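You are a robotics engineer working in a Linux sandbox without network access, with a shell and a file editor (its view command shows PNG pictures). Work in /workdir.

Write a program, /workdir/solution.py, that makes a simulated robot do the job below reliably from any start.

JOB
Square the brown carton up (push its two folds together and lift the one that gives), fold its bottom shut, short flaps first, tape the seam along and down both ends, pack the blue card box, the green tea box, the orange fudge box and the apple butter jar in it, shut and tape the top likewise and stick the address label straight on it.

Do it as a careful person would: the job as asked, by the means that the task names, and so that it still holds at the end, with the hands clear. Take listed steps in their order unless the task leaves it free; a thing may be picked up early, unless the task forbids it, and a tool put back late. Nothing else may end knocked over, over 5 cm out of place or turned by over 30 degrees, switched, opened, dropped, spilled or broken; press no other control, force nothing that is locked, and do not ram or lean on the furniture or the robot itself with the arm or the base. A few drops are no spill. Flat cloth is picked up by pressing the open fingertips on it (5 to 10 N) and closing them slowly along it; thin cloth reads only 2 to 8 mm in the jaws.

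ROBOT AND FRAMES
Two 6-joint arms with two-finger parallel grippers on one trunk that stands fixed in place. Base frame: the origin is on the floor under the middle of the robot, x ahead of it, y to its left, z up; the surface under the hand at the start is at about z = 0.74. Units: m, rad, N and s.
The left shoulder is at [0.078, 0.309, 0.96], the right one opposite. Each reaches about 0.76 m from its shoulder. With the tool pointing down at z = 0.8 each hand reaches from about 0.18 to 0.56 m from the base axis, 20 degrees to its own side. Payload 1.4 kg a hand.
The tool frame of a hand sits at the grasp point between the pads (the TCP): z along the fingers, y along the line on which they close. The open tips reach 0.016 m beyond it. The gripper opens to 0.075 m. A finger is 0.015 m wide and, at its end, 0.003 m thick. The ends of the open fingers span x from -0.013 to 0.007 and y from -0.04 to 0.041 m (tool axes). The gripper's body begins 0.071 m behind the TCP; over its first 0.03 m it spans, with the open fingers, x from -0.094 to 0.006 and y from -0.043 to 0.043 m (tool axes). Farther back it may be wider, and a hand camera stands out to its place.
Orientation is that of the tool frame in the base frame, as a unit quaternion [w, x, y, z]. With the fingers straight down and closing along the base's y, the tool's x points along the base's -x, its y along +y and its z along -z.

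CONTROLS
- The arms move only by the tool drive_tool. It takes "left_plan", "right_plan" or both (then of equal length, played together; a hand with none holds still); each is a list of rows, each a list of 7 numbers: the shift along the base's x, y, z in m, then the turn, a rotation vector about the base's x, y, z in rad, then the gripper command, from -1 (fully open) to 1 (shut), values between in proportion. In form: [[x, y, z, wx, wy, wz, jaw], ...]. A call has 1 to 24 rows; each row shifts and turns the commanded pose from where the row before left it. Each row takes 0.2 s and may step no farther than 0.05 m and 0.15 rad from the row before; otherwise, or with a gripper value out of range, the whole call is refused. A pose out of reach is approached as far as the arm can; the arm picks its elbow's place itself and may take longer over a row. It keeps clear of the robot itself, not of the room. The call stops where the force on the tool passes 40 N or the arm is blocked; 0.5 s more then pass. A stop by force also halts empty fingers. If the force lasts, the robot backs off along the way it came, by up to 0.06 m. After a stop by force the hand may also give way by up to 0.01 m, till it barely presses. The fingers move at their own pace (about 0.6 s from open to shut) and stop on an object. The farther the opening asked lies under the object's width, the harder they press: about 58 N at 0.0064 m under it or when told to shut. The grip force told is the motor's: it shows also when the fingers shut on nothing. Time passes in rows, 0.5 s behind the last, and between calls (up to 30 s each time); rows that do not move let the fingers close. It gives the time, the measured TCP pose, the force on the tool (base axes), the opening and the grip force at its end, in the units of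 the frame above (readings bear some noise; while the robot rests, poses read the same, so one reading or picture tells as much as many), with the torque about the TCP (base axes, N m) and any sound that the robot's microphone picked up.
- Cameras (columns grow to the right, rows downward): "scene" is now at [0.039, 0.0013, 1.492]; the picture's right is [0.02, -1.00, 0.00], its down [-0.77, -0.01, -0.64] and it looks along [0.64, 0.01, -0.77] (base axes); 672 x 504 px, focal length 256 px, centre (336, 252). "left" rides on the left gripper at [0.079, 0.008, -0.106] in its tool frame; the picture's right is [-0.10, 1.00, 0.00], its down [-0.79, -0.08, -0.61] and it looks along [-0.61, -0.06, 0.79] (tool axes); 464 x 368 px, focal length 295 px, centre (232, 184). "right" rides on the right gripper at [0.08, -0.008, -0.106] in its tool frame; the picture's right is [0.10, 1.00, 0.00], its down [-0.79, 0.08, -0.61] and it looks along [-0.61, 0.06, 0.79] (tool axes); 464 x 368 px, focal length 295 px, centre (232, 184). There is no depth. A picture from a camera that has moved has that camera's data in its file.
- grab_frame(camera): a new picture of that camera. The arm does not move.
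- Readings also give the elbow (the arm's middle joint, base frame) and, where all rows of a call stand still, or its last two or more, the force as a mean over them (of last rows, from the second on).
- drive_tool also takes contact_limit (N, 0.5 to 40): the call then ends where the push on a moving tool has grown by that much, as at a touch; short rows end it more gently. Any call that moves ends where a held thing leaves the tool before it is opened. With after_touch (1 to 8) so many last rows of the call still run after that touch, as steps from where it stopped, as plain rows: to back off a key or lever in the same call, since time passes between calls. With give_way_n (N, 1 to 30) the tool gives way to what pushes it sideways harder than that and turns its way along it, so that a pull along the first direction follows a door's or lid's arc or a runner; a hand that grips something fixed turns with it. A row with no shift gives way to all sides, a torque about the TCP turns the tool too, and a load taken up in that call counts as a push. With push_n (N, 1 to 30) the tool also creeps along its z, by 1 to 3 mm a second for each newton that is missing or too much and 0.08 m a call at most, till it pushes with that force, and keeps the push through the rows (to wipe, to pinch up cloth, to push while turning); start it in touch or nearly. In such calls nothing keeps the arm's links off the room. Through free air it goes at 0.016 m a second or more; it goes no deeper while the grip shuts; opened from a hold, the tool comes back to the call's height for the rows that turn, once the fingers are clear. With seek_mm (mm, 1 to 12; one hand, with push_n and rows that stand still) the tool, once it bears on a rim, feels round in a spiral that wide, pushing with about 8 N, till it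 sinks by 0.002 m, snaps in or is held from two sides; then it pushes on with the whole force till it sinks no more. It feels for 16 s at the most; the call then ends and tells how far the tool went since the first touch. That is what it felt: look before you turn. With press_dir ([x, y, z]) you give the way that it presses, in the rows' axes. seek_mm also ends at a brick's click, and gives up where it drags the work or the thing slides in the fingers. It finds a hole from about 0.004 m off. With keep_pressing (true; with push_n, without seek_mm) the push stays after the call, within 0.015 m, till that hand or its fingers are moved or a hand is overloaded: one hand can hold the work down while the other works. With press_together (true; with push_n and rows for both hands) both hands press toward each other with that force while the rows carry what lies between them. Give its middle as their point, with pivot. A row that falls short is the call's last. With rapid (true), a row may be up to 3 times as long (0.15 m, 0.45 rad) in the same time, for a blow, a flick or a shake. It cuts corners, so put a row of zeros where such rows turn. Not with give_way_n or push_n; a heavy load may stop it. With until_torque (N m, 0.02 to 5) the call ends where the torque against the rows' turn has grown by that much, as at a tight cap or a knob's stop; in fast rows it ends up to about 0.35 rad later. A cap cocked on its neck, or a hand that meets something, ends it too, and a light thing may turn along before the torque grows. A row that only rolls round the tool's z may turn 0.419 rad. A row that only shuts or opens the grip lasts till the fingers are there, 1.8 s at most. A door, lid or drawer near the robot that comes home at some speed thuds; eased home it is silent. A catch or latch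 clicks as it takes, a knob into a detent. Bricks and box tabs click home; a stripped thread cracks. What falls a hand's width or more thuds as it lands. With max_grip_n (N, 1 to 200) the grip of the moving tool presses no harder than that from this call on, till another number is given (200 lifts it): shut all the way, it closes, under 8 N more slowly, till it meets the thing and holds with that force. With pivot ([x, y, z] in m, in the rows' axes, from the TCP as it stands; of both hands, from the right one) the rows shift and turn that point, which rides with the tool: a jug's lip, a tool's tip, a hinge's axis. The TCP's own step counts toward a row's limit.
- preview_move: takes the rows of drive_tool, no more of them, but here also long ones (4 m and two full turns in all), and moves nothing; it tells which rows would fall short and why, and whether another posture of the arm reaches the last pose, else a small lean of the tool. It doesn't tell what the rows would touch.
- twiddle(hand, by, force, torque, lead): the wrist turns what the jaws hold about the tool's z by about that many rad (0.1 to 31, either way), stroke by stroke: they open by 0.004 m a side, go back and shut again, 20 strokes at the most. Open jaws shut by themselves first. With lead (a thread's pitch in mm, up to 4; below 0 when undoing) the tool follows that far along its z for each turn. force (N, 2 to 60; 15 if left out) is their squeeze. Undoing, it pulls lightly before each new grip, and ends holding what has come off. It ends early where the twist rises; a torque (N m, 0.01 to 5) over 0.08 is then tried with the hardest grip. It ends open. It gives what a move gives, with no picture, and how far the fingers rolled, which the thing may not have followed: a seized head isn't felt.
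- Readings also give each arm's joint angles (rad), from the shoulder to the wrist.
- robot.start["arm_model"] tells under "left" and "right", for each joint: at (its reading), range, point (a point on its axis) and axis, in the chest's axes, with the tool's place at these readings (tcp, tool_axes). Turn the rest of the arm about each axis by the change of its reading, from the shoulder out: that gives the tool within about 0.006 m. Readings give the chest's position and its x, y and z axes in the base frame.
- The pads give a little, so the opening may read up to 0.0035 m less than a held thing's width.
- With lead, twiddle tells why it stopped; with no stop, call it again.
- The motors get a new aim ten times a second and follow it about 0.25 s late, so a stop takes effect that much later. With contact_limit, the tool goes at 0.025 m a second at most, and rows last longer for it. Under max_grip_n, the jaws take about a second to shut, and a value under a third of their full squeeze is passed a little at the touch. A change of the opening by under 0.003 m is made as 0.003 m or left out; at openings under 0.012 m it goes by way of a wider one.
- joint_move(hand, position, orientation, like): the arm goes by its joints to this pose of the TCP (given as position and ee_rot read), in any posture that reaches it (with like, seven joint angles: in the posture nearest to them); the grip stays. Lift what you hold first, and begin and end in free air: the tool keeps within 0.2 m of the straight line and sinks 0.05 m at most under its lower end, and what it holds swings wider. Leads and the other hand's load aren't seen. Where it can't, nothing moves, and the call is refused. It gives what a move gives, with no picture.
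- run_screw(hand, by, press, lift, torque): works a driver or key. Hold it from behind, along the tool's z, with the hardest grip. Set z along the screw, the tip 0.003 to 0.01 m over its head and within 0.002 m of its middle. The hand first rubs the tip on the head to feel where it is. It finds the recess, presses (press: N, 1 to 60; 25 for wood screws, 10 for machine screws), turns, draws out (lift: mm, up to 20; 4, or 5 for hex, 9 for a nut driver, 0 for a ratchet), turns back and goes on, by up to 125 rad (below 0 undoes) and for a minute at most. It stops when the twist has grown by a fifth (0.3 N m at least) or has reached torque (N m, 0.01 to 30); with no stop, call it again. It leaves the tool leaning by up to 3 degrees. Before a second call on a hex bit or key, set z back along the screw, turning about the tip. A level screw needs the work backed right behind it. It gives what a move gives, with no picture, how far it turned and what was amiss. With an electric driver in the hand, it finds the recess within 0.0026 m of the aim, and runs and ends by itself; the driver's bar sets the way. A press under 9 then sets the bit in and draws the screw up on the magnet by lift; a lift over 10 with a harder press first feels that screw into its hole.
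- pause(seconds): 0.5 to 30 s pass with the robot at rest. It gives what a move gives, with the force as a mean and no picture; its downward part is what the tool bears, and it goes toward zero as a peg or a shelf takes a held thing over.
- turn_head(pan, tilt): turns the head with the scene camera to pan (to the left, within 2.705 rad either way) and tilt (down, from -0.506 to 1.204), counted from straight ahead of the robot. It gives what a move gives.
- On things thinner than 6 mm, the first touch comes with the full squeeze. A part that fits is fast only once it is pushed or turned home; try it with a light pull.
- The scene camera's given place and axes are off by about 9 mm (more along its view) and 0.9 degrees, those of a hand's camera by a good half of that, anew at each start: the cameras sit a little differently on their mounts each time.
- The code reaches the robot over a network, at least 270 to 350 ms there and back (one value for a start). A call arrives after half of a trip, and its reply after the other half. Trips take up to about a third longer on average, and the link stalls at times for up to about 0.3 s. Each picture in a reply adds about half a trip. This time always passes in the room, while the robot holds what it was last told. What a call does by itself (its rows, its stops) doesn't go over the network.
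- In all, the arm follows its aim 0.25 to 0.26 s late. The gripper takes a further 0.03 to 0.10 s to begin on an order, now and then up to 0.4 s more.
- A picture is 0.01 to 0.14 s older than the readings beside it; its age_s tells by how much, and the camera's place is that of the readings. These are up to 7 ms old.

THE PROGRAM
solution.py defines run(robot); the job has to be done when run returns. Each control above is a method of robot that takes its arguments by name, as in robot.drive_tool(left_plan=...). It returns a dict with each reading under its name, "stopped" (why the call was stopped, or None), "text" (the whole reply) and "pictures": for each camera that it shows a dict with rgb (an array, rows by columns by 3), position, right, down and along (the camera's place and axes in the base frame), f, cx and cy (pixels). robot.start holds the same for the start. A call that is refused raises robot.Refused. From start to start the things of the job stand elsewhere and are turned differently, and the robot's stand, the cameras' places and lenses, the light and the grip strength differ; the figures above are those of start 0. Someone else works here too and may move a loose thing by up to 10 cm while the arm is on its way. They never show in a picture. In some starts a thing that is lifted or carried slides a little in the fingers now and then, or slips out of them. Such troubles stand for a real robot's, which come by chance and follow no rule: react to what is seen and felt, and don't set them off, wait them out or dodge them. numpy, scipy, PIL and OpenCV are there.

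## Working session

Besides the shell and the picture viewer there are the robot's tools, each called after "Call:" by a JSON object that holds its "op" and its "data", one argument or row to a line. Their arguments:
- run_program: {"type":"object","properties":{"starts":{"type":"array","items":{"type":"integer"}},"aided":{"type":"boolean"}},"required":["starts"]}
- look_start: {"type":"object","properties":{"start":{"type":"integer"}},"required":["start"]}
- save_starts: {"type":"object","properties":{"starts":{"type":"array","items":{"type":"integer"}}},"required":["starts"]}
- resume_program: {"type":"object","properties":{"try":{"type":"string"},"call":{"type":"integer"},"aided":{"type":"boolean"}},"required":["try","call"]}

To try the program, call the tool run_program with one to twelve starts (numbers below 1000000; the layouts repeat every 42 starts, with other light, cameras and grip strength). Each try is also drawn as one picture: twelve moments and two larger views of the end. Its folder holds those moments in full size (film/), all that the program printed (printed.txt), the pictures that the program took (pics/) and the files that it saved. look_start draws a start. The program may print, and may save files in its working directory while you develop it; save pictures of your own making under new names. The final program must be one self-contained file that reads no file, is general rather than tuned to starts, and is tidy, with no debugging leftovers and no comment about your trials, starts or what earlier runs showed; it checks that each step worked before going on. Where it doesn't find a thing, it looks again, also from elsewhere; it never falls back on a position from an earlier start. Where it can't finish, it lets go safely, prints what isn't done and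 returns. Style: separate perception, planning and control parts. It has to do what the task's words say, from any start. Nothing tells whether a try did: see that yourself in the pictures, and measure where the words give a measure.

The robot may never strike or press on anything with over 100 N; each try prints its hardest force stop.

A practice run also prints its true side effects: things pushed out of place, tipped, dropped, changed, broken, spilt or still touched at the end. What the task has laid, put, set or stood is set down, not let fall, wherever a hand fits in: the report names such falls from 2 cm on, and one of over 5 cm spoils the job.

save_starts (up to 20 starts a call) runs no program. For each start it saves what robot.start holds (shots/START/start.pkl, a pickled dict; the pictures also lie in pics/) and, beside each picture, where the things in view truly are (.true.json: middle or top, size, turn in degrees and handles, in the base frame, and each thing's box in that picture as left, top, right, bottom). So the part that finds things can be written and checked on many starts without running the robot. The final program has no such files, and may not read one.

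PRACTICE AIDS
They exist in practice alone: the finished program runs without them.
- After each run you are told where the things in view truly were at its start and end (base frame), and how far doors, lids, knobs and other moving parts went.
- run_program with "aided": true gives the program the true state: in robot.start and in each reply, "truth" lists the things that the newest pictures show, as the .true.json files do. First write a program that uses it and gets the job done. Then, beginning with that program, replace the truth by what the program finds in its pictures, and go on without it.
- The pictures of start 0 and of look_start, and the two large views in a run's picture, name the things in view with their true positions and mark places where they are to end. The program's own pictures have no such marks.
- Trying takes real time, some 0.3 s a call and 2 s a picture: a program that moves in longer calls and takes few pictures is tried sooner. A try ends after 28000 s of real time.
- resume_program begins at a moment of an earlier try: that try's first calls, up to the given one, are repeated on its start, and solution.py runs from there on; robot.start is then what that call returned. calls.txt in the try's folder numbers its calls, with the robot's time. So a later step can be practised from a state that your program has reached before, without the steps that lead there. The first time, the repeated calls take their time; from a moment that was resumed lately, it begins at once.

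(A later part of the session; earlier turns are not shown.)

```bash
cd /workdir && sed -n 1,330p src/40_perception.py
```

```text
# ======================================================================================
# Perception
# ======================================================================================

def ramp(values, zero, one):
    return np.clip((values - zero) / (one - zero), 0, 1)


def filled(likeness):
    """The likeness with the print on its patches taken as part of them."""
    patches = cv2.morphologyEx(np.uint8(likeness > 0.5), cv2.MORPH_CLOSE, np.ones((3, 3)))
    cv2.drawContours(patches, cv2.findContours(patches, cv2.RETR_EXTERNAL, cv2.CHAIN_APPROX_SIMPLE)[0], -1, 1, -1)
    return np.maximum(likeness, cv2.erode(patches, np.ones((3, 3))))


@dataclass
class Camera(Frame):
    focal: float
    centre: np.ndarray

    @staticmethod
    def of(picture):
        return Camera(V(*picture['position']), np.c_[picture['right'], picture['down'], picture['along']],
                      picture['f'], V(picture['cx'], picture['cy']) - 0.5)

    def adjusted(self, errors):
        """The camera shifted and turned in its own axes."""
        return replace(self, origin=self.place(errors[:3]), axes=self.axes @ turn_of(errors[3:6]))

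    def project(self, points):
        local = self.local(points)
        return self.centre + self.focal * local[..., :2] / np.maximum(local[..., 2:], 0.02)

    def ground(self, pixels, z=TABLE_Z):
        u, v = np.moveaxis((pixels - self.centre) / self.focal, -1, 0)
        rays = self.along(u, v, 1)
        return self.origin + rays * ((z - self.origin[2]) / np.minimum(rays[..., 2:], -1e-3))


class View(Camera):
    """One picture, with its camera and with its colours told relative to the table's."""

    def __init__(self, camera, rgb):
        super().__init__(camera.origin, camera.axes, camera.focal, camera.centre)
        rgb = np.asarray(rgb, np.float32)
        self.shape = rgb.shape[:2]
        self.hidden = np.zeros(self.shape, bool)
        sample = rgb[self.mask([BASE.box((0.3, -0.6, TABLE_Z), (0.6, 0.35, TABLE_Z)).corners()])]
        sample = sample if len(sample) > 500 else rgb.reshape(-1, 3)
        pale = sample[sample.max(1) < 1.4 * sample.min(1) + 2]
        pale = pale if len(pale) > 100 else sample
        self.tone = rgb / np.median(pale[pale.mean(1) >= np.percentile(pale.mean(1), 50)], 0)
        self.light = self.tone.mean(2)
        self.tint = -np.diff(np.log(self.tone + 0.03))

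    def pixels(self, points):
        """Rows and columns in which the points are seen."""
        u, v = np.moveaxis(np.clip(self.project(points) + 0.5, 0, V(*self.shape[::-1]) - 1).astype(int), -1, 0)
        return v, u

    def draw(self, canvas, hulls, value=1, corner=0, zoom=1):
        for hull in hulls:
            pixels = np.clip((self.project(hull) - corner + 0.5) * zoom - 0.5, -9000, 9000)
            cv2.fillConvexPoly(canvas, cv2.convexHull(np.int32(np.round(pixels * 16))), value, shift=4)

    def mask(self, hulls, grow=0, dots=np.empty((0, 3))):
        canvas = np.zeros(self.shape, np.uint8)
        self.draw(canvas, hulls)
        canvas[self.pixels(dots)] = 1
        return (cv2.dilate if grow >= 0 else cv2.erode)(canvas, np.ones((2 * abs(grow) + 1,) * 2)) > 0

    def hide(self, centres, radii):
        """Mark what the given balls cover as not seen."""
        canvas = np.zeros(self.shape, np.uint8)
        rim = np.c_[disc(1, 0)[:, :2], np.zeros(16)] @ self.axes.T
        self.draw(canvas, [centre + rim * (1.1 * radius + 0.007) for centre, radius in zip(centres, radii)
                           if (centre - self.origin) @ self.axes[:, 2] > radius + 0.03])
        self.hidden |= cv2.morphologyEx(canvas, cv2.MORPH_CLOSE, np.ones((7, 7))) > 0

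    def brown(self):
        return ramp(self.tint.sum(-1), 0.1, 0.32)

    def dark(self):
        """Black, or a dark bluish grey, but not a shadow."""
        bluish = ramp(self.light, 0.7, 0.5) * ramp(self.tint.sum(-1), -0.02, -0.1)
        return np.maximum(ramp(self.light, 0.38, 0.26), bluish) * ramp(length(self.tint), 0.45, 0.3)

    def pale(self):
        return ramp(length(self.tint), 0.2, 0.1) * ramp(self.light, 0.4, 0.6)

    def red(self):
        return ramp(self.tint[..., 0] - np.abs(self.tint[..., 1]), 0.15, 0.45)

    def tinted(self, tint, spread, least):
        """How much each pixel has the hue of a tint, and at least the given share of its strength."""
        tint = V(*tint)
        share = self.tint @ tint / np.dot(tint, tint)
        askew = length(self.tint - share[..., None] * tint) / length(tint)
        return (ramp(share, least - 0.12, least + 0.12)
                * ramp(askew / np.maximum(share, 0.3), spread + 0.1, spread - 0.1))

    def plain(self):
        """Where the picture is bright and of one colour for some way round."""
        smooth, window = cv2.GaussianBlur(np.float32(self.tone), (0, 0), 1.2), np.ones((19, 19))
        spread = (cv2.dilate(smooth, window) - cv2.erode(smooth, window)).max(-1)
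        return (spread < 0.3 * self.light) & (self.light > 0.4) & ~self.hidden

    def blobs(self, likeness, z, smallest):
        """Places on a level of the patches that are alike, the largest first."""
        found = cv2.morphologyEx(np.uint8((likeness > 0.5) & ~self.hidden), cv2.MORPH_CLOSE, np.ones((3, 3)))
        _, _, stats, centres = cv2.connectedComponentsWithStats(found)
        places = self.ground(centres[1:], z)
        areas = stats[1:, cv2.CC_STAT_AREA] * (length(places - self.origin) / self.focal) ** 2
        return [places[i] for i in np.argsort(-areas) if areas[i] > smallest]


class Fit:
    """Fits the outline of a thing to evidence that is 1 on it, -1 off it and 0 where unknown."""

    def __init__(self, view, evidence, things, margin=0.05):
        self.view = view
        points = np.vstack([hull for thing in things for hull in thing.hulls()])
        pixels = view.project(points)
        pad = margin * view.focal / length(points.mean(0) - view.origin)
        size = V(*view.shape[::-1])
        self.corner = np.clip(pixels.min(0) - pad, 0, size - 2).astype(int)
        (u0, v0), (u1, v1) = self.corner, np.clip(pixels.max(0) + pad, self.corner + 2, size).astype(int)
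        self.zoom = int(np.clip(500 / max(u1 - u0, v1 - v0), 1, 5))
        crop = cv2.GaussianBlur(np.float32(np.where(view.hidden, 0, evidence)[v0:v1, u0:u1]), (0, 0), 0.9)
        self.evidence = cv2.resize(crop, None, fx=self.zoom, fy=self.zoom, interpolation=cv2.INTER_LINEAR)

    def outline(self, thing):
        canvas = np.zeros(self.evidence.shape, np.uint8)
        self.view.draw(canvas, thing.hulls(), 1, self.corner, self.zoom)
        self.view.draw(canvas, thing.holes(), 0, self.corner, self.zoom)
        return canvas

    def score(self, thing):
        """Evidence within the outline, in pixels."""
        canvas = self.outline(thing)
        return cv2.mean(self.evidence, canvas)[0] * cv2.countNonZero(canvas) / self.zoom ** 2

    def quality(self, thing):
        """Mean evidence within the outline, and the share of a band round it that speaks against it."""
        canvas = self.outline(thing)
        inner, outer = (cv2.dilate(canvas, np.ones((2 * n * self.zoom + 1,) * 2)) for n in (1, 4))
        return cv2.mean(self.evidence, canvas)[0], cv2.mean(np.maximum(self.evidence, 0), outer - inner)[0]

    def refine(self, guesses, steps, keep=3, stiffness=0.0, rounds=5):
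        """Climb from the best guesses by steps in the named fields, which halve each round."""
        names, sizes = list(steps), V(*steps.values())
        random = np.random.default_rng(0)
        results = []
        for guess in sorted(guesses, key=self.score, reverse=True)[:keep]:
            start = V(*[getattr(guess, name) for name in names])

            def varied(offset):
                return replace(guess, **dict(zip(names, start + offset * sizes)))

            def merit(offset):
                return self.score(varied(offset)) - np.sum(stiffness * offset ** 2)
            best = np.zeros(len(names))
            top = merit(best)
            for scale in 0.5 ** np.arange(rounds):
                for _ in range(12):
                    before = top
                    mixed = random.normal(size=(len(names), len(names))) / np.sqrt(len(names))
                    for move in np.vstack([np.eye(len(names)), mixed]) * scale:
                        for trial in (best + move, best - move):
                            if (value := merit(trial)) > top:
                                best, top = trial, value
                                break
                    if top < before + 0.05:
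                        break
            results.append((top, varied(best)))
        return max(results, key=lambda result: result[0])[1]


PLACE = dict(x=0.008, y=0.008, yaw=6)


def find_table(view):
    guesses = [Table(x, y, 0) for x in np.arange(0.1, 0.4, 0.05) for y in np.arange(-0.5, 0.2, 0.05)]
    fit = Fit(view, 2 * filled(view.pale()) - 1, guesses)
    table = fit.refine(guesses, dict(x=0.02, y=0.02, yaw=2), keep=1, rounds=4)
    return table if fit.quality(table)[0] > 0.2 else None


def find_leaflet(view, table):
    evidence = np.where(view.mask(table.hulls(), 1), 0, 2 * filled(view.pale() * (view.light > 0.65)) - 1)
    guesses = [Leaflet(x, y, 0) for x in np.arange(0.45, 0.85, 0.03) for y in np.arange(-0.6, 0.3, 0.04)]
    leaflet = Fit(view, evidence, guesses).refine(guesses, PLACE)
    fit = Fit(view, evidence, [leaflet])
    leaflet = fit.refine([leaflet], PLACE)
    return leaflet if fit.quality(leaflet)[0] > 0.1 else None


def brown_print(view, leaflet):
    """Points of the leaflet that look like card."""
    a, b, d = leaflet.hulls()[0][[0, 1, 2]]
    up, across = np.meshgrid(np.linspace(0, 1, 100), np.linspace(0, 1, 140))
    points = a + np.outer(up, b - a) + np.outer(across, d - a)
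    return points[view.brown()[view.pixels(points)] > 0.3]


def likeness(view, thing):
    """How much each pixel looks like a good, the feeder or the gun."""
    if isinstance(thing, Good):
        return filled(view.tinted(thing.tint, *thing.tolerance))
    return view.dark() if isinstance(thing, Feeder) else filled(view.red())


def guesses_at(thing, place):
    """Ways in which a thing can lie so that a patch of its colour is at the place."""
    if isinstance(thing, Good):
        yaws, offsets = [0] if thing.round else range(0, 180, 15), [NIL]
    elif isinstance(thing, Feeder):
        yaws, offsets = range(-75, 76, 15), [V(x, y, 0) for x in (-0.015, 0, 0.015) for y in (-0.015, 0, 0.015)]
    else:
        yaws, offsets = range(-90, 91, 15), [Gun.ROLL, Gun(0, 0, 0).handle().origin * (1, 1, 0)]
    return [replace(thing, x=x, y=y, yaw=yaw) for yaw in yaws for offset in offsets
            for x, y, _ in [place - Rz(yaw) @ offset]]


def find_thing(view, thing, allowed):
    """The best fit of a good, the feeder or the gun at the patches that have its colour."""
    alike = likeness(view, thing)
    height = 0.8 * thing.points()[:, 2].max() + 0.2 * TABLE_Z
    found = []
    for place in [p for p in view.blobs(alike, height, 4e-4) if allowed(p)][:4]:
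        guesses = guesses_at(thing, place)
        fit = Fit(view, 2 * alike - 1, guesses)
        best = fit.refine(guesses, PLACE)
        inside, around = fit.quality(best)
        if allowed(best.points().mean(0)):
            found.append((inside - 2 * around, best))
    quality, best = max(found, key=lambda pair: pair[0], default=(0, None))
    return best if quality > 0.2 else None


def carton_evidence(view, scene):
    """Brown speaks for the carton only in front of what is pale, since floors and goods can be brown too."""
    evidence = 2 * view.brown() - 1
    others = [box.corners() for thing in scene.things(scene.leaflet, scene.carton) for box in thing.boxes()]
    sure = (view.mask(scene.table.hulls() + scene.leaflet.hulls(), -1)
            & ~view.mask(others, 1, scene.brown_print))
    return np.where(sure, evidence, np.minimum(evidence, 0))


def fit_carton(view, evidence, shape, free):
    """The carton in one shape, near its place or else anywhere, and the merit of that fit."""
    anywhere = [replace(shape, x=x, y=y, yaw=yaw) for x in np.arange(0.25, 0.62, 0.04)
                for y in np.arange(-0.4, 0.12, 0.04) for yaw in range(-40, 61, 20)]
    for guesses in ([shape], anywhere):
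        carton = Fit(view, evidence, guesses, 0.12).refine(guesses, dict(x=0.02, y=0.02, yaw=10), rounds=3)
        fit = Fit(view, evidence, [carton])
        carton = fit.refine([carton], {**PLACE, **free})
        inside, around = fit.quality(carton)
        if inside > 0.3 and around < 0.08:
            return carton, fit.score(carton)
    return None, 0


def find_carton(view, scene, shapes, free):
    """The best fit in any of the shapes. An open box lies or stands in one outline; lying, it is dark in front."""
    def merit(fit):
        carton, score = fit
        if carton and carton.tail_shut and not carton.standing:
            opening, whole = view.mask([carton.mouth()]), view.mask(carton.hulls())
            score *= 1.32 - 0.4 * view.light[opening].mean() / view.light[whole].mean()
        return score
    evidence = carton_evidence(view, scene)
    return max((fit_carton(view, evidence, shape, free) for shape in shapes), key=merit)[0]


def has_moved(view, scene, thing, most=0.014):
    """Whether what can be seen of a thing speaks against its being where it was."""
    evidence = carton_evidence(view, scene) if isinstance(thing, Carton) else 2 * likeness(view, thing) - 1
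    fit = Fit(view, evidence, [thing])
    area = cv2.countNonZero(fit.outline(thing)) / fit.zoom ** 2
    refit = fit.refine([thing], PLACE, stiffness=0.004 * area, rounds=3)
    return fit.quality(thing)[0] < -0.15 or length(refit.points() - thing.points()).max() > most


def find_held_gun(view, before, gun):
    """How the gun sits in the hand, from what has changed since a view without it."""
    change = ramp(length(view.tint - before.tint) + 0.6 * np.abs(view.light - before.light), 0.15, 0.4)
    fit = Fit(view, np.where(before.hidden, 0, 2 * change - 1), [gun])
    gun = fit.refine([gun], dict(slid=0.005, tipped=3), stiffness=3)
    return gun if fit.quality(gun)[0] > 0.2 else None


def is_taped(view, carton):
    """Whether the seam and the left wall below it are more orange than the card beside them."""
    along = np.r_[np.linspace(-0.1, 0.1, 12), [Carton.LONG / 2] * 2][:, None]
    heights = np.r_[[Carton.CARD / 2] * 12, -0.013, -0.03][:, None]
    seam, card = (view.tint.sum(-1)[view.pixels(carton.rim.at(V(-across, across), along, heights))]
                  for across in (0.011, 0.052))
    return (seam.mean(1) > np.median(card) + 0.25).all()


def is_packed(view, good, carton):
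    """Whether a good is seen in the carton. Card in deep shade looks as warm as some of them."""
    alike = view.tinted(good.tint, *good.tolerance) * ((view.light > 0.24) | (view.tint[..., 0] < 0))
    alike = cv2.blur(alike, (9, 9))
    return any((np.abs(carton.frame.local(place)[:2]) < V(Carton.WIDE, Carton.LONG) / 2).all()
               for place in view.blobs(alike, TABLE_Z + 0.04, 5e-4))


def is_loaded(view, feeder):
    """Whether the label lies on the feeder."""
    top = feeder.frame.box((-0.05, -0.03, Feeder.HEIGHT), (0.025, 0.03, Feeder.HEIGHT)).corners()
    seen = view.mask([top]) & ~view.hidden
    return seen.sum() > 30 and view.dark()[seen].mean() < 0.5


def find_label(view, carton):
    """The label on the carton's top, if it is there."""
    evidence = 2 * filled((1 - view.brown()) * view.mask([carton.panels()[:4, 2]], -2)) - 1
    guesses = [Label(*carton.frame.at(across, along, 0)[:2], carton.yaw + askew) for askew in (-20, 0, 20)
               for across in (-0.035, 0, 0.035) for along in (-0.04, 0, 0.04)]
    fit = Fit(view, evidence, guesses)
    label = fit.refine(guesses, PLACE)
    return label if fit.quality(label)[0] > 0.4 else None


def find_fingertip(view, empty, pose, reach):
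    """Pixel of the shut fingers' tip, within reach of where it should be, against a view without them."""
    zoom, radius = 5, 9
    expected = view.project(pose.place(TIP))
```

```bash
cd /workdir
python - <<'E'
from ed import *
# ---- planning core
sub('50',"""    MARGIN, ARMS_APART = 0.03, 0.016
""","""    MARGIN, SELF_MARGIN = 0.03, 0.016   # what is liked, and what the robot keeps from itself
""")
sub('50',"radius - self.ARMS_APART","radius - self.SELF_MARGIN")
sub('50',"""        least = np.full(centres.shape[:-2], 1.0)
        for boxes, some in (([PLATFORM, TRUNK, *self.boxes], slice(None)), (self.touched, shy)):
""","""        least = (PLATFORM.distance(centres) - radii).min(-1) - self.SELF_MARGIN
        for boxes, some in (([TRUNK, *self.boxes], slice(None)), (self.touched, shy)):
""")
between('50',"        def free(first, second):","        raise Setback(f'the {arm.name} arm finds",'''        def free(first, second, widening):
            first, second = np.broadcast_arrays(np.atleast_2d(first), np.atleast_2d(second))
            parts = np.linspace(0, 1, int(apart(first, second).max() / 0.02) + 3)[:, None]
            postures = first[:, None] + (second - first)[:, None] * parts
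            wanted = np.minimum(self.MARGIN, (at_ends + widening * apart(postures[..., None, :], ends)).min(-1))
            return (self.clearance(arm, postures, gap, held) >= wanted).all(-1)

        if free(start, goal, 0.15)[0]:
            return [goal]
        random = np.random.default_rng(0)
        for widening, spread in itertools.product((0.15, 0.06, 0.01), (0.25, 0.45, 0.7, 0.35)):
            vias = start + (goal - start) * random.uniform(-0.2, 1.2, (160, 1)).clip(0, 1)
            vias = vias + spread * (random.normal(size=(160, 6)) - V(0, 0.6, 0.3, 0, 0, 0))
            vias = vias.clip(Arm.LOW + (0.1, 0.5, 0.5, 0.1, 0.4, 0.1), Arm.HIGH - (0.1, 0.1, 0.3, 0.1, 0.4, 0.1))
            vias = vias[(arm.solve(*arm.chain(vias)[:2])[1] > 0.05)
                        & (self.clearance(arm, vias, gap, held) > self.MARGIN)][:60]
            if not len(vias):
                continue
            first, last = vias[free(start, vias, widening)], vias[free(goal, vias, widening)]
            ways = apart(start, first)[:, None] + apart(first[:, None], last) + apart(last, goal)
            i, j = np.unravel_index(np.argsort(ways, None)[:60], ways.shape)
            for k in np.flatnonzero(free(first[i], last[j], widening))[:1] if len(i) else ():
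                return [first[i[k]], last[j[k]], goal]
''')
sub('50',"""        if self.touched:
            return replace(self.holding(*self.touched), touched=[]).route(arm, start, goal, gap, held)
""","")
sub('50',"""    def beside(self, *paths):""","""    def solid(self):
        return replace(self.holding(*self.touched), touched=[])

    def beside(self, *paths):""")
# ---- control
sub('70',"""        room = room.beside(self.here(other(arm)))
""","""        room = room.solid().beside(self.here(other(arm)))
""")
sub('70',"""        self.bias[arm] = self.give[arm] = NIL
        self.command([replace(goal, points=tcp + turns @ goal.spot, turns=turns)])
""","""        clear = np.r_[room.clearance(arm, joints[:-1], gap) > 0.025, True]
        gaps = np.where(clear.cumsum() > 0, goal.gaps[0], self.key[arm].gaps[0])    # the jaws wait till they are clear
        self.bias[arm] = self.give[arm] = NIL
        self.command([replace(goal, points=tcp + turns @ goal.spot, turns=turns, gaps=gaps)])
""")
sub('70',"""    def swing_bias(self, arm, push):""",'''    def bear(self, path, guard=0.025):
        """Push a stiff crease along a path, and wait where it lags. The other hand takes up the push."""
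        arm, holder = path.arm, other(path.arm)
        course = self.key[arm] + path
        course = course.divided(course.steps(0.012))
        self.felt(holder)
        held = self.key[holder].shifted(-self.error(holder) * (1, 1, 0))
        for key in (course[i:i + 1] for i in range(len(course))):
            self.swing_bias(arm, key.pushes[0])
            for _ in range(4):
                back = 0.8 * (key.pushes + self.bias[arm]) * (1, 1, 0)
                self.command([key, replace(held, pushes=held.pushes - back)])
                self.key[holder], lag = held, length(self.error(arm))
                self.correct(arm)
                self.correct(holder, pressing=True)
                self.give[holder] = NIL
                if lag < 0.009:
                    break
            if lag > guard:
                raise Setback(f'the {arm.name} hand met something')

    def swing_bias(self, arm, push):''')
# ---- scripts
sub('60',"(0, 0.5), (0.05, 0.1, 0.16))","(0, 0.5), (0.06, 0.11, 0.16))")
sub('60',"room.holding(*room.touched).clearance(","room.solid().clearance(")
sub('60',"(0.1 * distance[:, 0] + 2 * (clear[:, 0] - clear.min(1)) + np.maximum(0.02 - clear[:, -1], 0)","(0.04 * distance[:, 0] + 2 * (clear[:, 0] - clear.min(1)) + np.maximum(0.05 - clear[:, -1], 0)")
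between('60',"def plan_drag(","    lean, roll = choices((0, -8, 8, 16), (0, -25, 25))",'''def plan_drag(flat, target, room, arms=ARMS):
    """Slide the flat carton under a fingertip of each hand or, less exactly, under both of one hand."""
    frames = flat.toward(target, V(0, 0, 0, 0.25, 0.5, 0.75, 1, 1, 1))
    points = frames.place(flat.frame.local(flat.points())[:, None])
    space = room.space(points).min(0)
    if space.min() < min(space[0], space[-1], 0.01) - 0.002:
        raise Setback('there is no room to slide the carton')
    above = V(0.052, 0.008, 0, 0, 0, 0, 0, 0.008, 0.052)
    heights, pressing = 0.008 + above + (above > 0) * Carton.WIDE * sind(flat.shear - 2), above == 0
    both = len(arms) - 1
    lean, over, roll, x, inward = choices((0, 15, 28), (0, 20 * both), V(-45, 0, 45) * both, (-0.07, -0.01, 0.05), (-0.02, 0.04))
    plan = Plan(moved=[points])
    for arm in arms:
        path = Path(arm, vectors(x, (0.15 * both - inward) * arm.side - 0.08, heights), tilted(lean, -arm.side * over, roll),
                    0 if both else OPEN, downward((7 if both else 13) * pressing)).within(frames)
        plan += choose((lean / 25) ** 2 + (over / 25) ** 2 + (roll / 100) ** 2 + 3 * abs(x) + 5 * abs(inward),
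                       (room.beside(*plan), path))
    return plan


NUDGE = 0.008                           # how far the left fingertip pushes the carton as it finds the ledge


def plan_squaring(flat, room, most=137):
    """The left fingertip pins the ledge of the lower flap; the right one pushes the far fold up."""
    lead = -Carton.WALL / 2 - Carton.FLAP
    lean, left, y = choices((30, 26, 22, 18), (-20, -30, -40, -48), (-0.02, 0.005, 0.025))
    turn = Rx(left) @ tilted(lean, 0, -90)

    def pin(ahead, heights, pushes=NIL):
        return room, Path(LEFT, vectors(lead + np.array(ahead), y, heights), turn, 0, pushes).within(flat.frame)
    plan = choose(((30 - lean) / 5) ** 1.5 + ((left + 20) / 40) ** 2 + 15 * (y + 0.02),      # upright, the hand is in the flaps' way
                  pin(-0.015, V(0.06, 0.006, 0), downward([0, 0, 12])),
                  pin([-0.015, NUDGE + 0.004], 0.006),
                  pin([NUDGE + 0.004], 0.003, downward(12)),
                  pin([0.012, -0.005, -0.008, -0.02], V(0.007, 0.03, 0.12, 0.19)))

''')
sub('60',"""    return plan + sweep(room, np.vstack([replace(flat, shear=shear).points() for shear in (2, 60, 100, most)]))""",
"""    shapes = np.vstack([replace(flat, shear=shear).points() for shear in (2, 60, 100, most)])
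    return plan + sweep(room, shapes + flat.frame.along(NUDGE, 0, 0))""")
between('60',"def plan_raising(","def plan_ends(",'''def plan_raising(tube, target, room, first=28):
    """The left hand hooks the upper lead flap of the lying carton, pinches it and stands the carton on its tail."""
    tail = Carton.WALL / 2 + (0.002 if tube.tail_shut else Carton.FLAP)
    long, high = tail + Carton.WALL / 2 + Carton.FLAP, Carton.WIDE + Carton.CARD
    askew, last, along = choices((0, 25, 38, 50), (88, 81), (0, 0.04))
    hinge = vectors(Carton.FLAP - long, along, high - Carton.CARD / 2)
    turn = Rz(-askew) @ tilted(90, 0, -90)

    def tipped(angles, shares, lift=0.0):
        """Frames on the edge on which the carton stands."""
        frames = tube.toward(target, shares)
        return frames.child(vectors(tail * (1 - shares) - high / 2 * shares, 0, lift), Ry(angles))

    def slack(angles):
        """The lift that keeps the tail off the table even if it lags."""
        lagging = np.clip(heading(V(high, long, 0)), angles - 16, angles)
        return 0.008 + long * (sind(lagging) - sind(angles)) + high * (cosd(lagging) - cosd(angles))

    def phase(angles, shares, lift=0.0, over=0.0, back=0.0, gap=OPEN):
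        """The hand tips from its first to its last pitch; beyond that the flap bends."""
        edge = tipped(angles, shares, lift).place(hinge) + tipped(np.minimum(angles, last), shares).along(-Carton.FLAP, 0, 0)
        points = vectors(0.012, 0, over) - np.asarray(back)[..., None] * turn[..., 2]
        return room, Path(LEFT, points, turn, gap, spot=NIL).within(Frame(edge, tipped(np.clip(angles, first, last), shares).axes))
    parts = np.linspace(0, 1, 7)
    gaps = np.interp(parts, (0, 0.5, 1), (OPEN, 0.022, 0.014))      # narrow before the carton topples by itself
    rising, shares = first + (last - first) * parts, sind(90 * parts)
    plan = choose((askew / 55) ** 2 + (88 - last) / 7 + 12 * along,
                  phase(0, 0, over=V(0.02, 0.025), back=V(0.06, 0)),
                  phase(first * parts, 0, over=gaps / 2 - 0.0015, gap=gaps),
                  phase(first, 0, over=0.002, gap=0),
                  phase(rising, shares, slack(rising), gap=0),
                  phase(last + (90 - last) * parts, 1, slack(last) * (1 - parts) - 0.006 * parts, gap=0),
                  phase(90, 1, over=0.012, back=V(0, 0.045)))
    body = tube.frame.child(V(tail, 0, 0)).local(tube.points())
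    return plan + sweep(room, tipped(np.r_[first / 2, first + (90 - first) * parts], np.r_[0, shares]).place(body[:, None]))


''')
sub('60',"def flap_keys(outward, angles, lever, along, clear=0.005, force=1.0):\n    \"\"\"Points, in the rim's frame, and pushes of a fingertip behind the flap on the given side.\"\"\"",
"def flap_keys(outward, rest, angles, lever, along, clear=0.005, force=1.0):\n    \"\"\"Points, in the rim's frame, and pushes of a fingertip behind the flap that rests on the given side.\"\"\"")
sub('60',"(1 if short else 1.5) * ramp(angles, -3, 12)","(1 if short else 1.7) * ramp(angles - rest, -3, 12)")
sub('60',"flap_keys(TO_LEFT, angle,","flap_keys(TO_LEFT, carton.left, angle,")
sub('60',"flap_keys(TO_RIGHT, angle,","flap_keys(TO_RIGHT, 24, angle,")
sub('60',"right(angles[2:], force=ramp(angles[2:], 20, 45)),","right(angles[2:]),")
sub('60',"flap_keys(NEAR, angle,","flap_keys(NEAR, carton.near, angle,")
sub('60',"flap_keys(FAR, angle,","flap_keys(FAR, carton.far, angle,")
sub('60',"right(V(90), 0.002, 0, downward(12)),","right(V(90), 0.002, 0, downward(14)),")
sub('60',"left(V(-6), 0.01), left(angles),","left(V(-6), 0.01), left(angles),")
# ---- places
sub('65',"""        plan += by_either_hand(lambda arm: plan_raising(arm, replace(flat, shear=90), upturned, room))
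""","""        plan += plan_raising(replace(flat, x=flat.x + NUDGE + 0.004, shear=90), upturned, room)
""")
sub('65',"""        return (plan_tumble(replace(upturned, **SHUT), tube, room)
                + by_either_hand(lambda arm: plan_raising(arm, tube, upright, room)))
""","""        return plan_tumble(replace(upturned, **SHUT), tube, room) + plan_raising(tube, upright, room)
""")
sub('t_map.py',"either(lambda a:plan_raising(a,replace(c,shear=90),Carton(.435,-.11,34),room))","plan_raising(replace(c,shear=90),Carton(.435,-.11,34),room)")
sub('t_map.py',"either(lambda a:plan_raising(a,Carton(.443,-.15,2,shear=90),c,room))","plan_raising(Carton(.443,-.15,2,shear=90),c,room)")
sub('t_map.py',"either(lambda a:plan_raising(a,replace(c,shear=90,tail_shut=True),Carton(.435,-.15,28),room))","plan_raising(replace(c,shear=90,tail_shut=True),Carton(.435,-.15,28),room)")
E
grep -n "def heading" -A4 src/10_geometry.py; python build.py e_job.py >/dev/null; OMP_NUM_THREADS=1 timeout 500 python t_map.py raise1:-20,-10,0,10 raise1to:22,34,40 raise3:-10,5,20 sq:-20,-15,-10,-5,0
```

```text
87:def heading(vector):
88-    return np.degrees(np.arctan2(vector[..., 1], vector[..., 0]))
89-
90-
91-def wrapped(degrees, period=360):
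raise1 yaws (-20, -10, 0, 10) y [-0.04 -0.07 -0.1  -0.13 -0.16 -0.19 -0.22 -0.25]
0.33  l. l# l# l# l# l# l# l# | l# l# l# l# l# l# l# l# | l# l# l# l# l# l# l# l# | l# l# l# l# l# l# l# l# |
0.36   9  8  7  6  5  5  5  5 | l# l# l# l# l# l# l# l# | l# l# l# l# l# l# l# l# | l# l# l# l# l# l# l# l# |
0.39   5  4  3  3  2  2  2  2 |  6  5  5  5  5  5  5  5 | l# l# l# l# l# l# l# l# | l# l# l# l# l# l# l# l# |
0.42   1  1  1  1  1  1  1  1 |  2  2  2  2  2  2  2  2 |  4  3  3  3  3  4  4  6 |  5  5  5 l# l# l# l# l# |
0.45   1  1  1  1  1  1  1  1 |  1  1  1  1  1  1  1  1 |  1  1  1  1  1  2  2  4 |  1  1  1  2  3  4 l# l# |
0.48   1  1  1  1  1  1  1  1 |  1  1  1  1  1  1  1  1 |  1  1  1  1  1  1  1  3 |  1  1  1  1  1  2  5 l# |
0.51   1  1  1  1  1  1  1  1 |  1  1  1  1  1  1  1  1 |  1  1  1  1  1  1  1  1 |  1  1  1  1  1  1  3  5 |
0.01 s each
raise1to yaws (22, 34, 40) y [-0.04 -0.07 -0.1  -0.13 -0.16 -0.19 -0.22 -0.25]
0.33   1  1  1  1  1  1  2  2 |  1  1  1  1  1  1  2  3 |  1  1  1  1  1  1  2  5 |
0.36   1  1  1  1  1  2  2  3 |  1  1  1  1  1  1  2  2 |  1  1  1  1  1  1  2  4 |
0.39   1  1  1  1  2  2  3  6 |  1  1  1  1  1  2  2  3 |  1  1  1  1  1  2  2  4 |
0.42   1  1  1  2  2  3  5 l. |  1  1  1  1  2  2  3 l. |  1  1  1  1  1  2  2 l. |
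0.45   1  2  2  2  3  5 l. l. |  1  1  1  2  2  3 l. l. |  1  1  1  1  2  2  5 l. |
0.48   2  2  3  3  5 l. l. l. |  1  2  2  2  3  6 l. l. |  1  1  2  2  2  5 l. l. |
0.51   3  3  4 l. l. l. l. l. |  2  2  3  3 l. l. l. l. |  2  2  2  3  5 l. l. l. |
0.01 s each
raise3 yaws (-10, 5, 20) y [-0.04 -0.07 -0.1  -0.13 -0.16 -0.19 -0.22 -0.25]
0.33  l# l# l# l# l# l# l# l# | l# l# l# l# l# l# l# l# | l# l# l# l# l# l# l# l# |
0.36  l# l# l# l# l# l# l# l# | l# l# l# l# l# l# l# l# | l# l# l# l# l# l# l# l# |
0.39   6  5  5  5  5  5  5  5 | l# l# l# l# l# l# l# l# | l# l# l# l# l# l# l# l# |
0.42   2  2  2  2  2  2  2  2 |  4  4  4  4  5  6 l# l# | l# l# l# l# l# l# l# l# |
0.45   1  1  1  1  1  1  1  1 |  1  1  1  1  1  2  4 l# |  2  3  5  6 l# l# l# l# |
0.48   1  1  1  1  1  1  1  1 |  1  1  1  1  1  1  2  5 |  1  1  1  2  4 l# l# l# |
0.51   1  1  1  1  1  1  1  1 |  1  1  1  1  1  1  1  3 |  1  1  1  1  3  5 l# l# |
0.01 s each
sq yaws (-20, -15, -10, -5, 0) y [-0.04 -0.07 -0.1  -0.13 -0.16 -0.19 -0.22 -0.25]
0.33  l# l# l# l# l# l# l# l# | l# l# l# l# l# l# l# l# | l# l# l# l# l# l# l# l# | l# l# l# l# l# l# l# l# | l# l# l# l# l# l# l# l# |
0.36  l# l# l# l# l# l# l# l# | l# l# l# l# l# l# l# l# | l# l# l# l# l# l# l# l# | l# l# l# l# l# l# l# l# | l# l# l# l# l# l# l# l# |
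0.39  r# r# r# r# r# r# r# 10 | r# r# r# r# r# r# 11 11 | l# l# l# l# l# l# l# l# | l# l# l# l# l# l# l# l# | l# l# l# l# l# l# l# l# |
0.42  r# r# r# r# r# r# r#  5 | r# r# r# r# r# r#  6  6 | 10 10 10 10 10  7  7  8 | 11 11  7  7  7  7  9 10 | r# r# 10  7  8  9 11 l# |
0.45  r# r# r# r# r# r#  8  4 | r# r# r#  6  3  4  4  3 |  6  6  4  3  3  3  3  4 |  8  6  3  3  3  4  5  7 |  7  5  3  4  4  5  7  9 |
0.48   7  7  7  6  6  5  3  2 |  6  6  5  2  2  2  1  2 |  5  5  2  1  1  2  3  3 |  4  2  1  1  2  3  3  4 |  2  2  1  2  2  3  4  6 |
0.51   6  7  7  7  6  2  2  1 |  7  6  6  5  2  2  1  1 |  5  5  5  2  2  1  1  2 |  4  4  4  3  1  1  2  3 |  4  4  3  3  1  3  3  4 |
0.03 s each
```

```bash
cd /workdir && cat e_self2.py | head -50; cat build.py; python why.py sq:.42,-.13,-15 sq:.45,-.1,-15 sq:.40,-.2,-10 sq:.42,-.13,-5
```

```text
def run(robot):
    d=Driver(robot); room=Room([],[]); R=np.random.default_rng(1); out=[]; pairs=[]
    for a in ARMS: d.travel(posture(a,a.solve(V(.36,.22*a.side,1.0),DOWN)[0]),room)
    Room.ARMS_APART=.004; Arm.RADII[3]=.062
    for shut,x,y,yaw in ((False,.44,-.15,30),(True,.44,-.15,30),(False,.47,-.1,34),(True,.47,-.1,34),(False,.4,-.2,28)):
        ta=plan_taping(Carton(x,y,yaw,True,90,tail_shut=shut),GUN_GRASP,room); pairs+=[(ta.paths[9],ta.paths[7][:2])]
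    Arm.RADII[3]=.062
    while len(out)<300:
        P=[p[R.integers(len(p))] if 0 else p[(k:=R.integers(len(p))):k+1] for p in pairs[R.integers(len(pairs))]]
        T=[turn_of(R.normal(size=3)*.1)@p.turns[0] for p in P]; X=[p.tcp()[0]+R.normal(size=3)*.02+V(0,0,.03) for p in P]
        q=[a.solve(x,t) for a,x,t in zip(ARMS,X,T)]
        if min(m for _,m in q)<.04: continue
        gaps=[P[0].gaps[0],P[1].gaps[0]]
        B=[a.balls(j,g) for a,(j,_),g in zip(ARMS,q,gaps)]; D=length(B[0][0][:,None]-B[1][0])-B[0][1][:,None]-B[1][1]; i,j=np.unravel_index(D.argmin(),D.shape)
        u=B[1][0][j]-B[0][0][i]; u/=length(u); 
        L=X[1]-np.outer(D.min()-.07+.004*np.arange(23),u)
        if D.min()<-.01 or RIGHT.solve(L,np.broadcast_to(T[1],(23,3,3)))[1].min()<.03: continue
        rows={}
        for a,x,t,g in zip(ARMS,(X[0],L[0]),T,gaps):
            jaw=float(1-2*g/OPEN); first=np.r_[x-d.aim[a].origin,turn_between(d.aim[a].axes,t),jaw].tolist()
            rows[a.name+'_plan']=[first]+[[*map(float,-u*.004*(a is RIGHT)),0,0,0,jaw]]*22
        try: r=robot.preview_move(**rows)
        except robot.Refused as e: print(e); break
        pass
        out.append((L,X[0],T,gaps,r['text']))
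    pickle.dump(out,open('self.pkl','wb'))
"""build.py [dev_file [RUN STEP] [NAME=value ..]] : solution.py = src parts (+ dev hook, + checkpoint of an earlier run)"""
import sys,glob,base64,pickle
code=''.join(open(f).read() for f in sorted(glob.glob('/workdir/src/[0-9]*.py')))
open('/workdir/core.py','w').write(code+'\n\n'+open('/workdir/src/hook.py').read())
sets=[a for a in sys.argv[1:] if '=' in a]; args=[a for a in sys.argv[1:] if '=' not in a]
if args:
    code+='\n\n'+open('/workdir/src/hook.py').read()+open(args[0]).read()+'\n'+'\n'.join(sets)+'\n'
    if len(args)>1:
        d=sorted(glob.glob('/workdir/runs/%s*'%args[1]))[-1]; C=pickle.load(open(d+'/checks.pkl','rb'))
        name,=[k for k in C if k.startswith(args[2])]
        n,blob=C[name]; code+='\nCHECK=(%r,%d,%r)\n'%(name,n,base64.b64encode(blob).decode()); print('resume',d.split('/')[-1],'call',n,len(blob))
open('/workdir/solution.py','w').write(code); compile(code,'s','exec')
-- sq:.42,-.13,-15
left variant [ 22.    -30.      0.025] of 48 own 2.8 margin 0.81 (ph 0) phase 0 key 2 0.036 ('fix', 1) link3
right variant [ -8. -25.] of 12 own 1.6 margin 0.37 (ph 2) phase 0 key 1 0.005 ('fix', 0) [ 0.08  0.   -0.11]
the right hand has no room for the move
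-- sq:.45,-.1,-15
left variant [ 26.   -30.    -0.02] of 48 own 0.8 margin 0.87 (ph 0) phase 0 key 2 0.032 ('fix', 1) link3
right variant [-8.  0.] of 12 own 0.6 margin 0.42 (ph 2) phase 1 key 20 0.002 ('arm', 0) [ 0.08  0.   -0.11]
the right hand has no room for the move
-- sq:.40,-.2,-10
left variant [ 18.    -40.      0.025] of 48 own 4.6 margin 1.00 (ph 0) phase 0 key 2 0.01 ('fix', 1) link3
right variant [-8. 25.] of 12 own 1.6 margin 0.23 (ph 2) phase 1 key 6 0.039 ('fix', 0) [ 0.08  0.   -0.11]
cost 9.8
-- sq:.42,-.13,-5
left variant [ 18.    -30.      0.025] of 48 own 4.5 margin 0.95 (ph 0) phase 0 key 2 0.022 ('fix', 1) link3
right variant [-8. 25.] of 12 own 1.6 margin 0.27 (ph 2) phase 1 key 4 0.045 ('fix', 0) [ 0.08  0.   -0.11]
cost 6.8
```

```bash
cd /workdir && cat > e_self3.py <<'E'
def run(robot):
    d=Driver(robot); room=Room([],[]); R=np.random.default_rng(1); out=[]
    d.travel(posture(RIGHT,Arm.PARKED),room)
    def clear(a,q,g):
        b,r=a.balls(q,g); return np.minimum(PLATFORM.distance(b)-r,TRUNK.distance(b)-r).min(-1)
    for a,count in((LEFT,260),(RIGHT,340)):
      d.travel(posture(other(a),Arm.PARKED),room); d.travel(posture(a,a.solve(V(.4,.0,.9),Rz(-30*a.side)@tilted(20,0,-45*a.side))[0]),room)
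      while len(out)<count:
        kind=R.integers(3) if a is LEFT else 3; g=0; Z=Rz(R.uniform(-25,10))
        if kind<2: T=Z@Rx(R.uniform(-50,-10))@tilted(R.uniform(12,34),0,-90); X=V(.36,R.uniform(-.22,-.02),R.uniform(.735,.77))
        elif kind==2: T=Z@Ry(28)@Rz(-R.choice([25,38,50]))@tilted(90,0,-90); X=V(.36,R.uniform(-.22,-.02),R.uniform(.9,.94)); g=OPEN
        else: T=Z@tilted(R.uniform(-10,16),22,R.uniform(-45,45)); X=V(.34,R.uniform(-.5,-.25),R.uniform(.745,.8))
        L=X-np.outer(np.arange(60)*.004,(1,0,0)); q,m=a.solve(L,np.broadcast_to(T,(60,3,3))); c=clear(a,q,g)
        if c[0]<.035 or c.min()>0: continue
        i=int(np.argmax(c<.035))-1; L,m=L[i:i+23],m[i:i+23]
        if m[:12].min()<.03: continue
        jaw=float(1-2*g/OPEN); rows=[np.r_[L[0]-d.aim[a].origin,turn_between(d.aim[a].axes,T),jaw].tolist()]+[[-.004,0,0,0,0,0,jaw]]*(len(L)-1)
        try: r=robot.preview_move(**{a.name+'_plan':rows})
        except robot.Refused as e: print(e); break
        out.append((a.name,kind,L,T,g,r['text']))
    pickle.dump(out,open('self.pkl','wb'))
E
python build.py e_self3.py
```

```text
(no output)
```

```bash
cd /workdir && ls src && wc -l src/*.py && cat e_self3.py
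```

```text
10_geometry.py
20_robot.py
30_things.py
40_perception.py
50_planning.py
60_scripts.py
65_places.py
70_control.py
75_eye.py
80_job.py
hook.py
   149 src/10_geometry.py
   138 src/20_robot.py
   263 src/30_things.py
   402 src/40_perception.py
   236 src/50_planning.py
   478 src/60_scripts.py
   133 src/65_places.py
   215 src/70_control.py
   100 src/75_eye.py
   509 src/80_job.py
    70 src/hook.py
  2693 total
def run(robot):
    d=Driver(robot); room=Room([],[]); R=np.random.default_rng(1); out=[]
    d.travel(posture(RIGHT,Arm.PARKED),room)
    def clear(a,q,g):
        b,r=a.balls(q,g); return np.minimum(PLATFORM.distance(b)-r,TRUNK.distance(b)-r).min(-1)
    for a,count in((LEFT,260),(RIGHT,340)):
      d.travel(posture(other(a),Arm.PARKED),room); d.travel(posture(a,a.solve(V(.4,.0,.9),Rz(-30*a.side)@tilted(20,0,-45*a.side))[0]),room)
      while len(out)<count:
        kind=R.integers(3) if a is LEFT else 3; g=0; Z=Rz(R.uniform(-25,10))
        if kind<2: T=Z@Rx(R.uniform(-50,-10))@tilted(R.uniform(12,34),0,-90); X=V(.36,R.uniform(-.22,-.02),R.uniform(.735,.77))
        elif kind==2: T=Z@Ry(28)@Rz(-R.choice([25,38,50]))@tilted(90,0,-90); X=V(.36,R.uniform(-.22,-.02),R.uniform(.9,.94)); g=OPEN
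        else: T=Z@tilted(R.uniform(-10,16),22,R.uniform(-45,45)); X=V(.34,R.uniform(-.5,-.25),R.uniform(.745,.8))
        L=X-np.outer(np.arange(60)*.004,(1,0,0)); q,m=a.solve(L,np.broadcast_to(T,(60,3,3))); c=clear(a,q,g)
        if c[0]<.035 or c.min()>0: continue
        i=int(np.argmax(c<.035))-1; L,m=L[i:i+23],m[i:i+23]
        if m[:12].min()<.03: continue
        jaw=float(1-2*g/OPEN); rows=[np.r_[L[0]-d.aim[a].origin,turn_between(d.aim[a].axes,T),jaw].tolist()]+[[-.004,0,0,0,0,0,jaw]]*(len(L)-1)
        try: r=robot.preview_move(**{a.name+'_plan':rows})
        except robot.Refused as e: print(e); break
        out.append((a.name,kind,L,T,g,r['text']))
    pickle.dump(out,open('self.pkl','wb'))
```

Call:
{"op": "run_program", "data": {
  "starts": [19],
  "aided": true
}}

```text
start 19: the program ran to its end; ended at 143 s after 346 calls; force stops 0; side effects: none; picture: runs/094_start19/film.png
truly, at the start (base frame, m): blue card box middle [0.434, 0.144, 0.75], turned -100.0 degrees; brown carton inside top [0.404, -0.172, 0.823], turned -87.0 degrees; green tea box middle [0.302, 0.18, 0.759], turned 10.0 degrees; orange fudge box middle [0.436, 0.259, 0.755], turned 123.0 degrees; apple butter jar middle [0.615, 0.021, 0.764], turned 136.0 degrees; address label middle [0.565, 0.14, 0.815], turned -90.0 degrees; brown carton left bottom flap middle [0.36, -0.144, 0.748], turned to 0.0 degrees (shut 90.0, open 0.0); brown carton front bottom flap middle [0.358, -0.174, 0.742], turned to 0.0 degrees (shut 90.0, open 0.0); brown carton left wall middle [0.447, -0.14, 0.748], turned to 2.0 degrees (shut 90.0, open 0.0); brown carton back bottom flap middle [0.364, -0.334, 0.751], turned to 0.0 degrees (shut 90.0, open 0.0); brown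 carton back wall middle [0.456, -0.33, 0.751], turned to 178.0 degrees (shut 90.0, open 0.0); brown carton left top flap middle [0.535, -0.136, 0.748], turned to 0.0 degrees (shut 90.0, open 0.0); brown carton front top flap middle [0.54, -0.166, 0.742], turned to 0.0 degrees (shut 90.0, open 0.0); brown carton back top flap middle [0.547, -0.326, 0.751], turned to 0.0 degrees (shut 90.0, open 0.0); red tape gun middle [0.434, -0.536, 0.769], turned 10.0 degrees; leaflet middle [0.759, -0.22, 0.873], turned -90.0 degrees
truly, at the end (base frame, m): blue card box middle [0.434, 0.144, 0.75], turned -100.0 degrees; brown carton inside top [0.404, -0.172, 0.823], turned -87.0 degrees; green tea box middle [0.302, 0.18, 0.759], turned 10.0 degrees; orange fudge box middle [0.436, 0.259, 0.755], turned 123.0 degrees; apple butter jar middle [0.615, 0.021, 0.764], turned 136.0 degrees; address label middle [0.565, 0.14, 0.815], turned -90.0 degrees; brown carton left wall middle [0.447, -0.14, 0.748], turned to 2.0 degrees (shut 90.0, open 0.0); brown carton left bottom flap middle [0.36, -0.144, 0.748], turned to 0.0 degrees (shut 90.0, open 0.0); brown carton front bottom flap middle [0.358, -0.174, 0.742], turned to 0.0 degrees (shut 90.0, open 0.0); brown carton left top flap middle [0.535, -0.136, 0.748], turned to 0.0 degrees (shut 90.0, open 0.0); brown carton front top flap middle [0.54, -0.166, 0.742], turned to 0.0 degrees (shut 90.0, open 0.0); label feeder middle [0.591, 0.14, 0.777], turned -90.0 degrees; brown carton back wall middle [0.456, -0.33, 0.751], turned to 178.0 degrees (shut 90.0, open 0.0); brown carton back bottom flap middle [0.364, -0.334, 0.751], turned to 0.0 degrees (shut 90.0, open 0.0); brown carton back top flap middle [0.547, -0.326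, 0.751], turned to 0.0 degrees (shut 90.0, open 0.0); leaflet middle [0.759, -0.22, 0.873], turned -90.0 degrees
truly, parts that move: brown carton left bottom flap turns from 90 (shut) to 0 (open) degrees: 0 at the start, 0 to 0 on the way, 0 at the end; brown carton front bottom flap turns from 90 (shut) to 0 (open) degrees: 0 at the start, 0 to 0 on the way, 0 at the end; brown carton left wall turns from 90 (shut) to 0 (open) degrees: 2 at the start, 2 to 2 on the way, 2 at the end; brown carton back bottom flap turns from 90 (shut) to 0 (open) degrees: 0 at the start, 0 to 0 on the way, 0 at the end; brown carton back wall turns from 90 (shut) to 0 (open) degrees: 178 at the start, 178 to 178 on the way, 178 at the end; brown carton left top flap turns from 90 (shut) to 0 (open) degrees: 0 at the start, 0 to 0 on the way, 0 at the end; brown carton front top flap turns from 90 (shut) to 0 (open) degrees: 0 at the start, 0 to 0 on the way, 0 at the end; brown carton back top flap turns from 90 (shut) to 0 (open) degrees: 0 at the start, 0 to 0 on the way, 0 at the end
```

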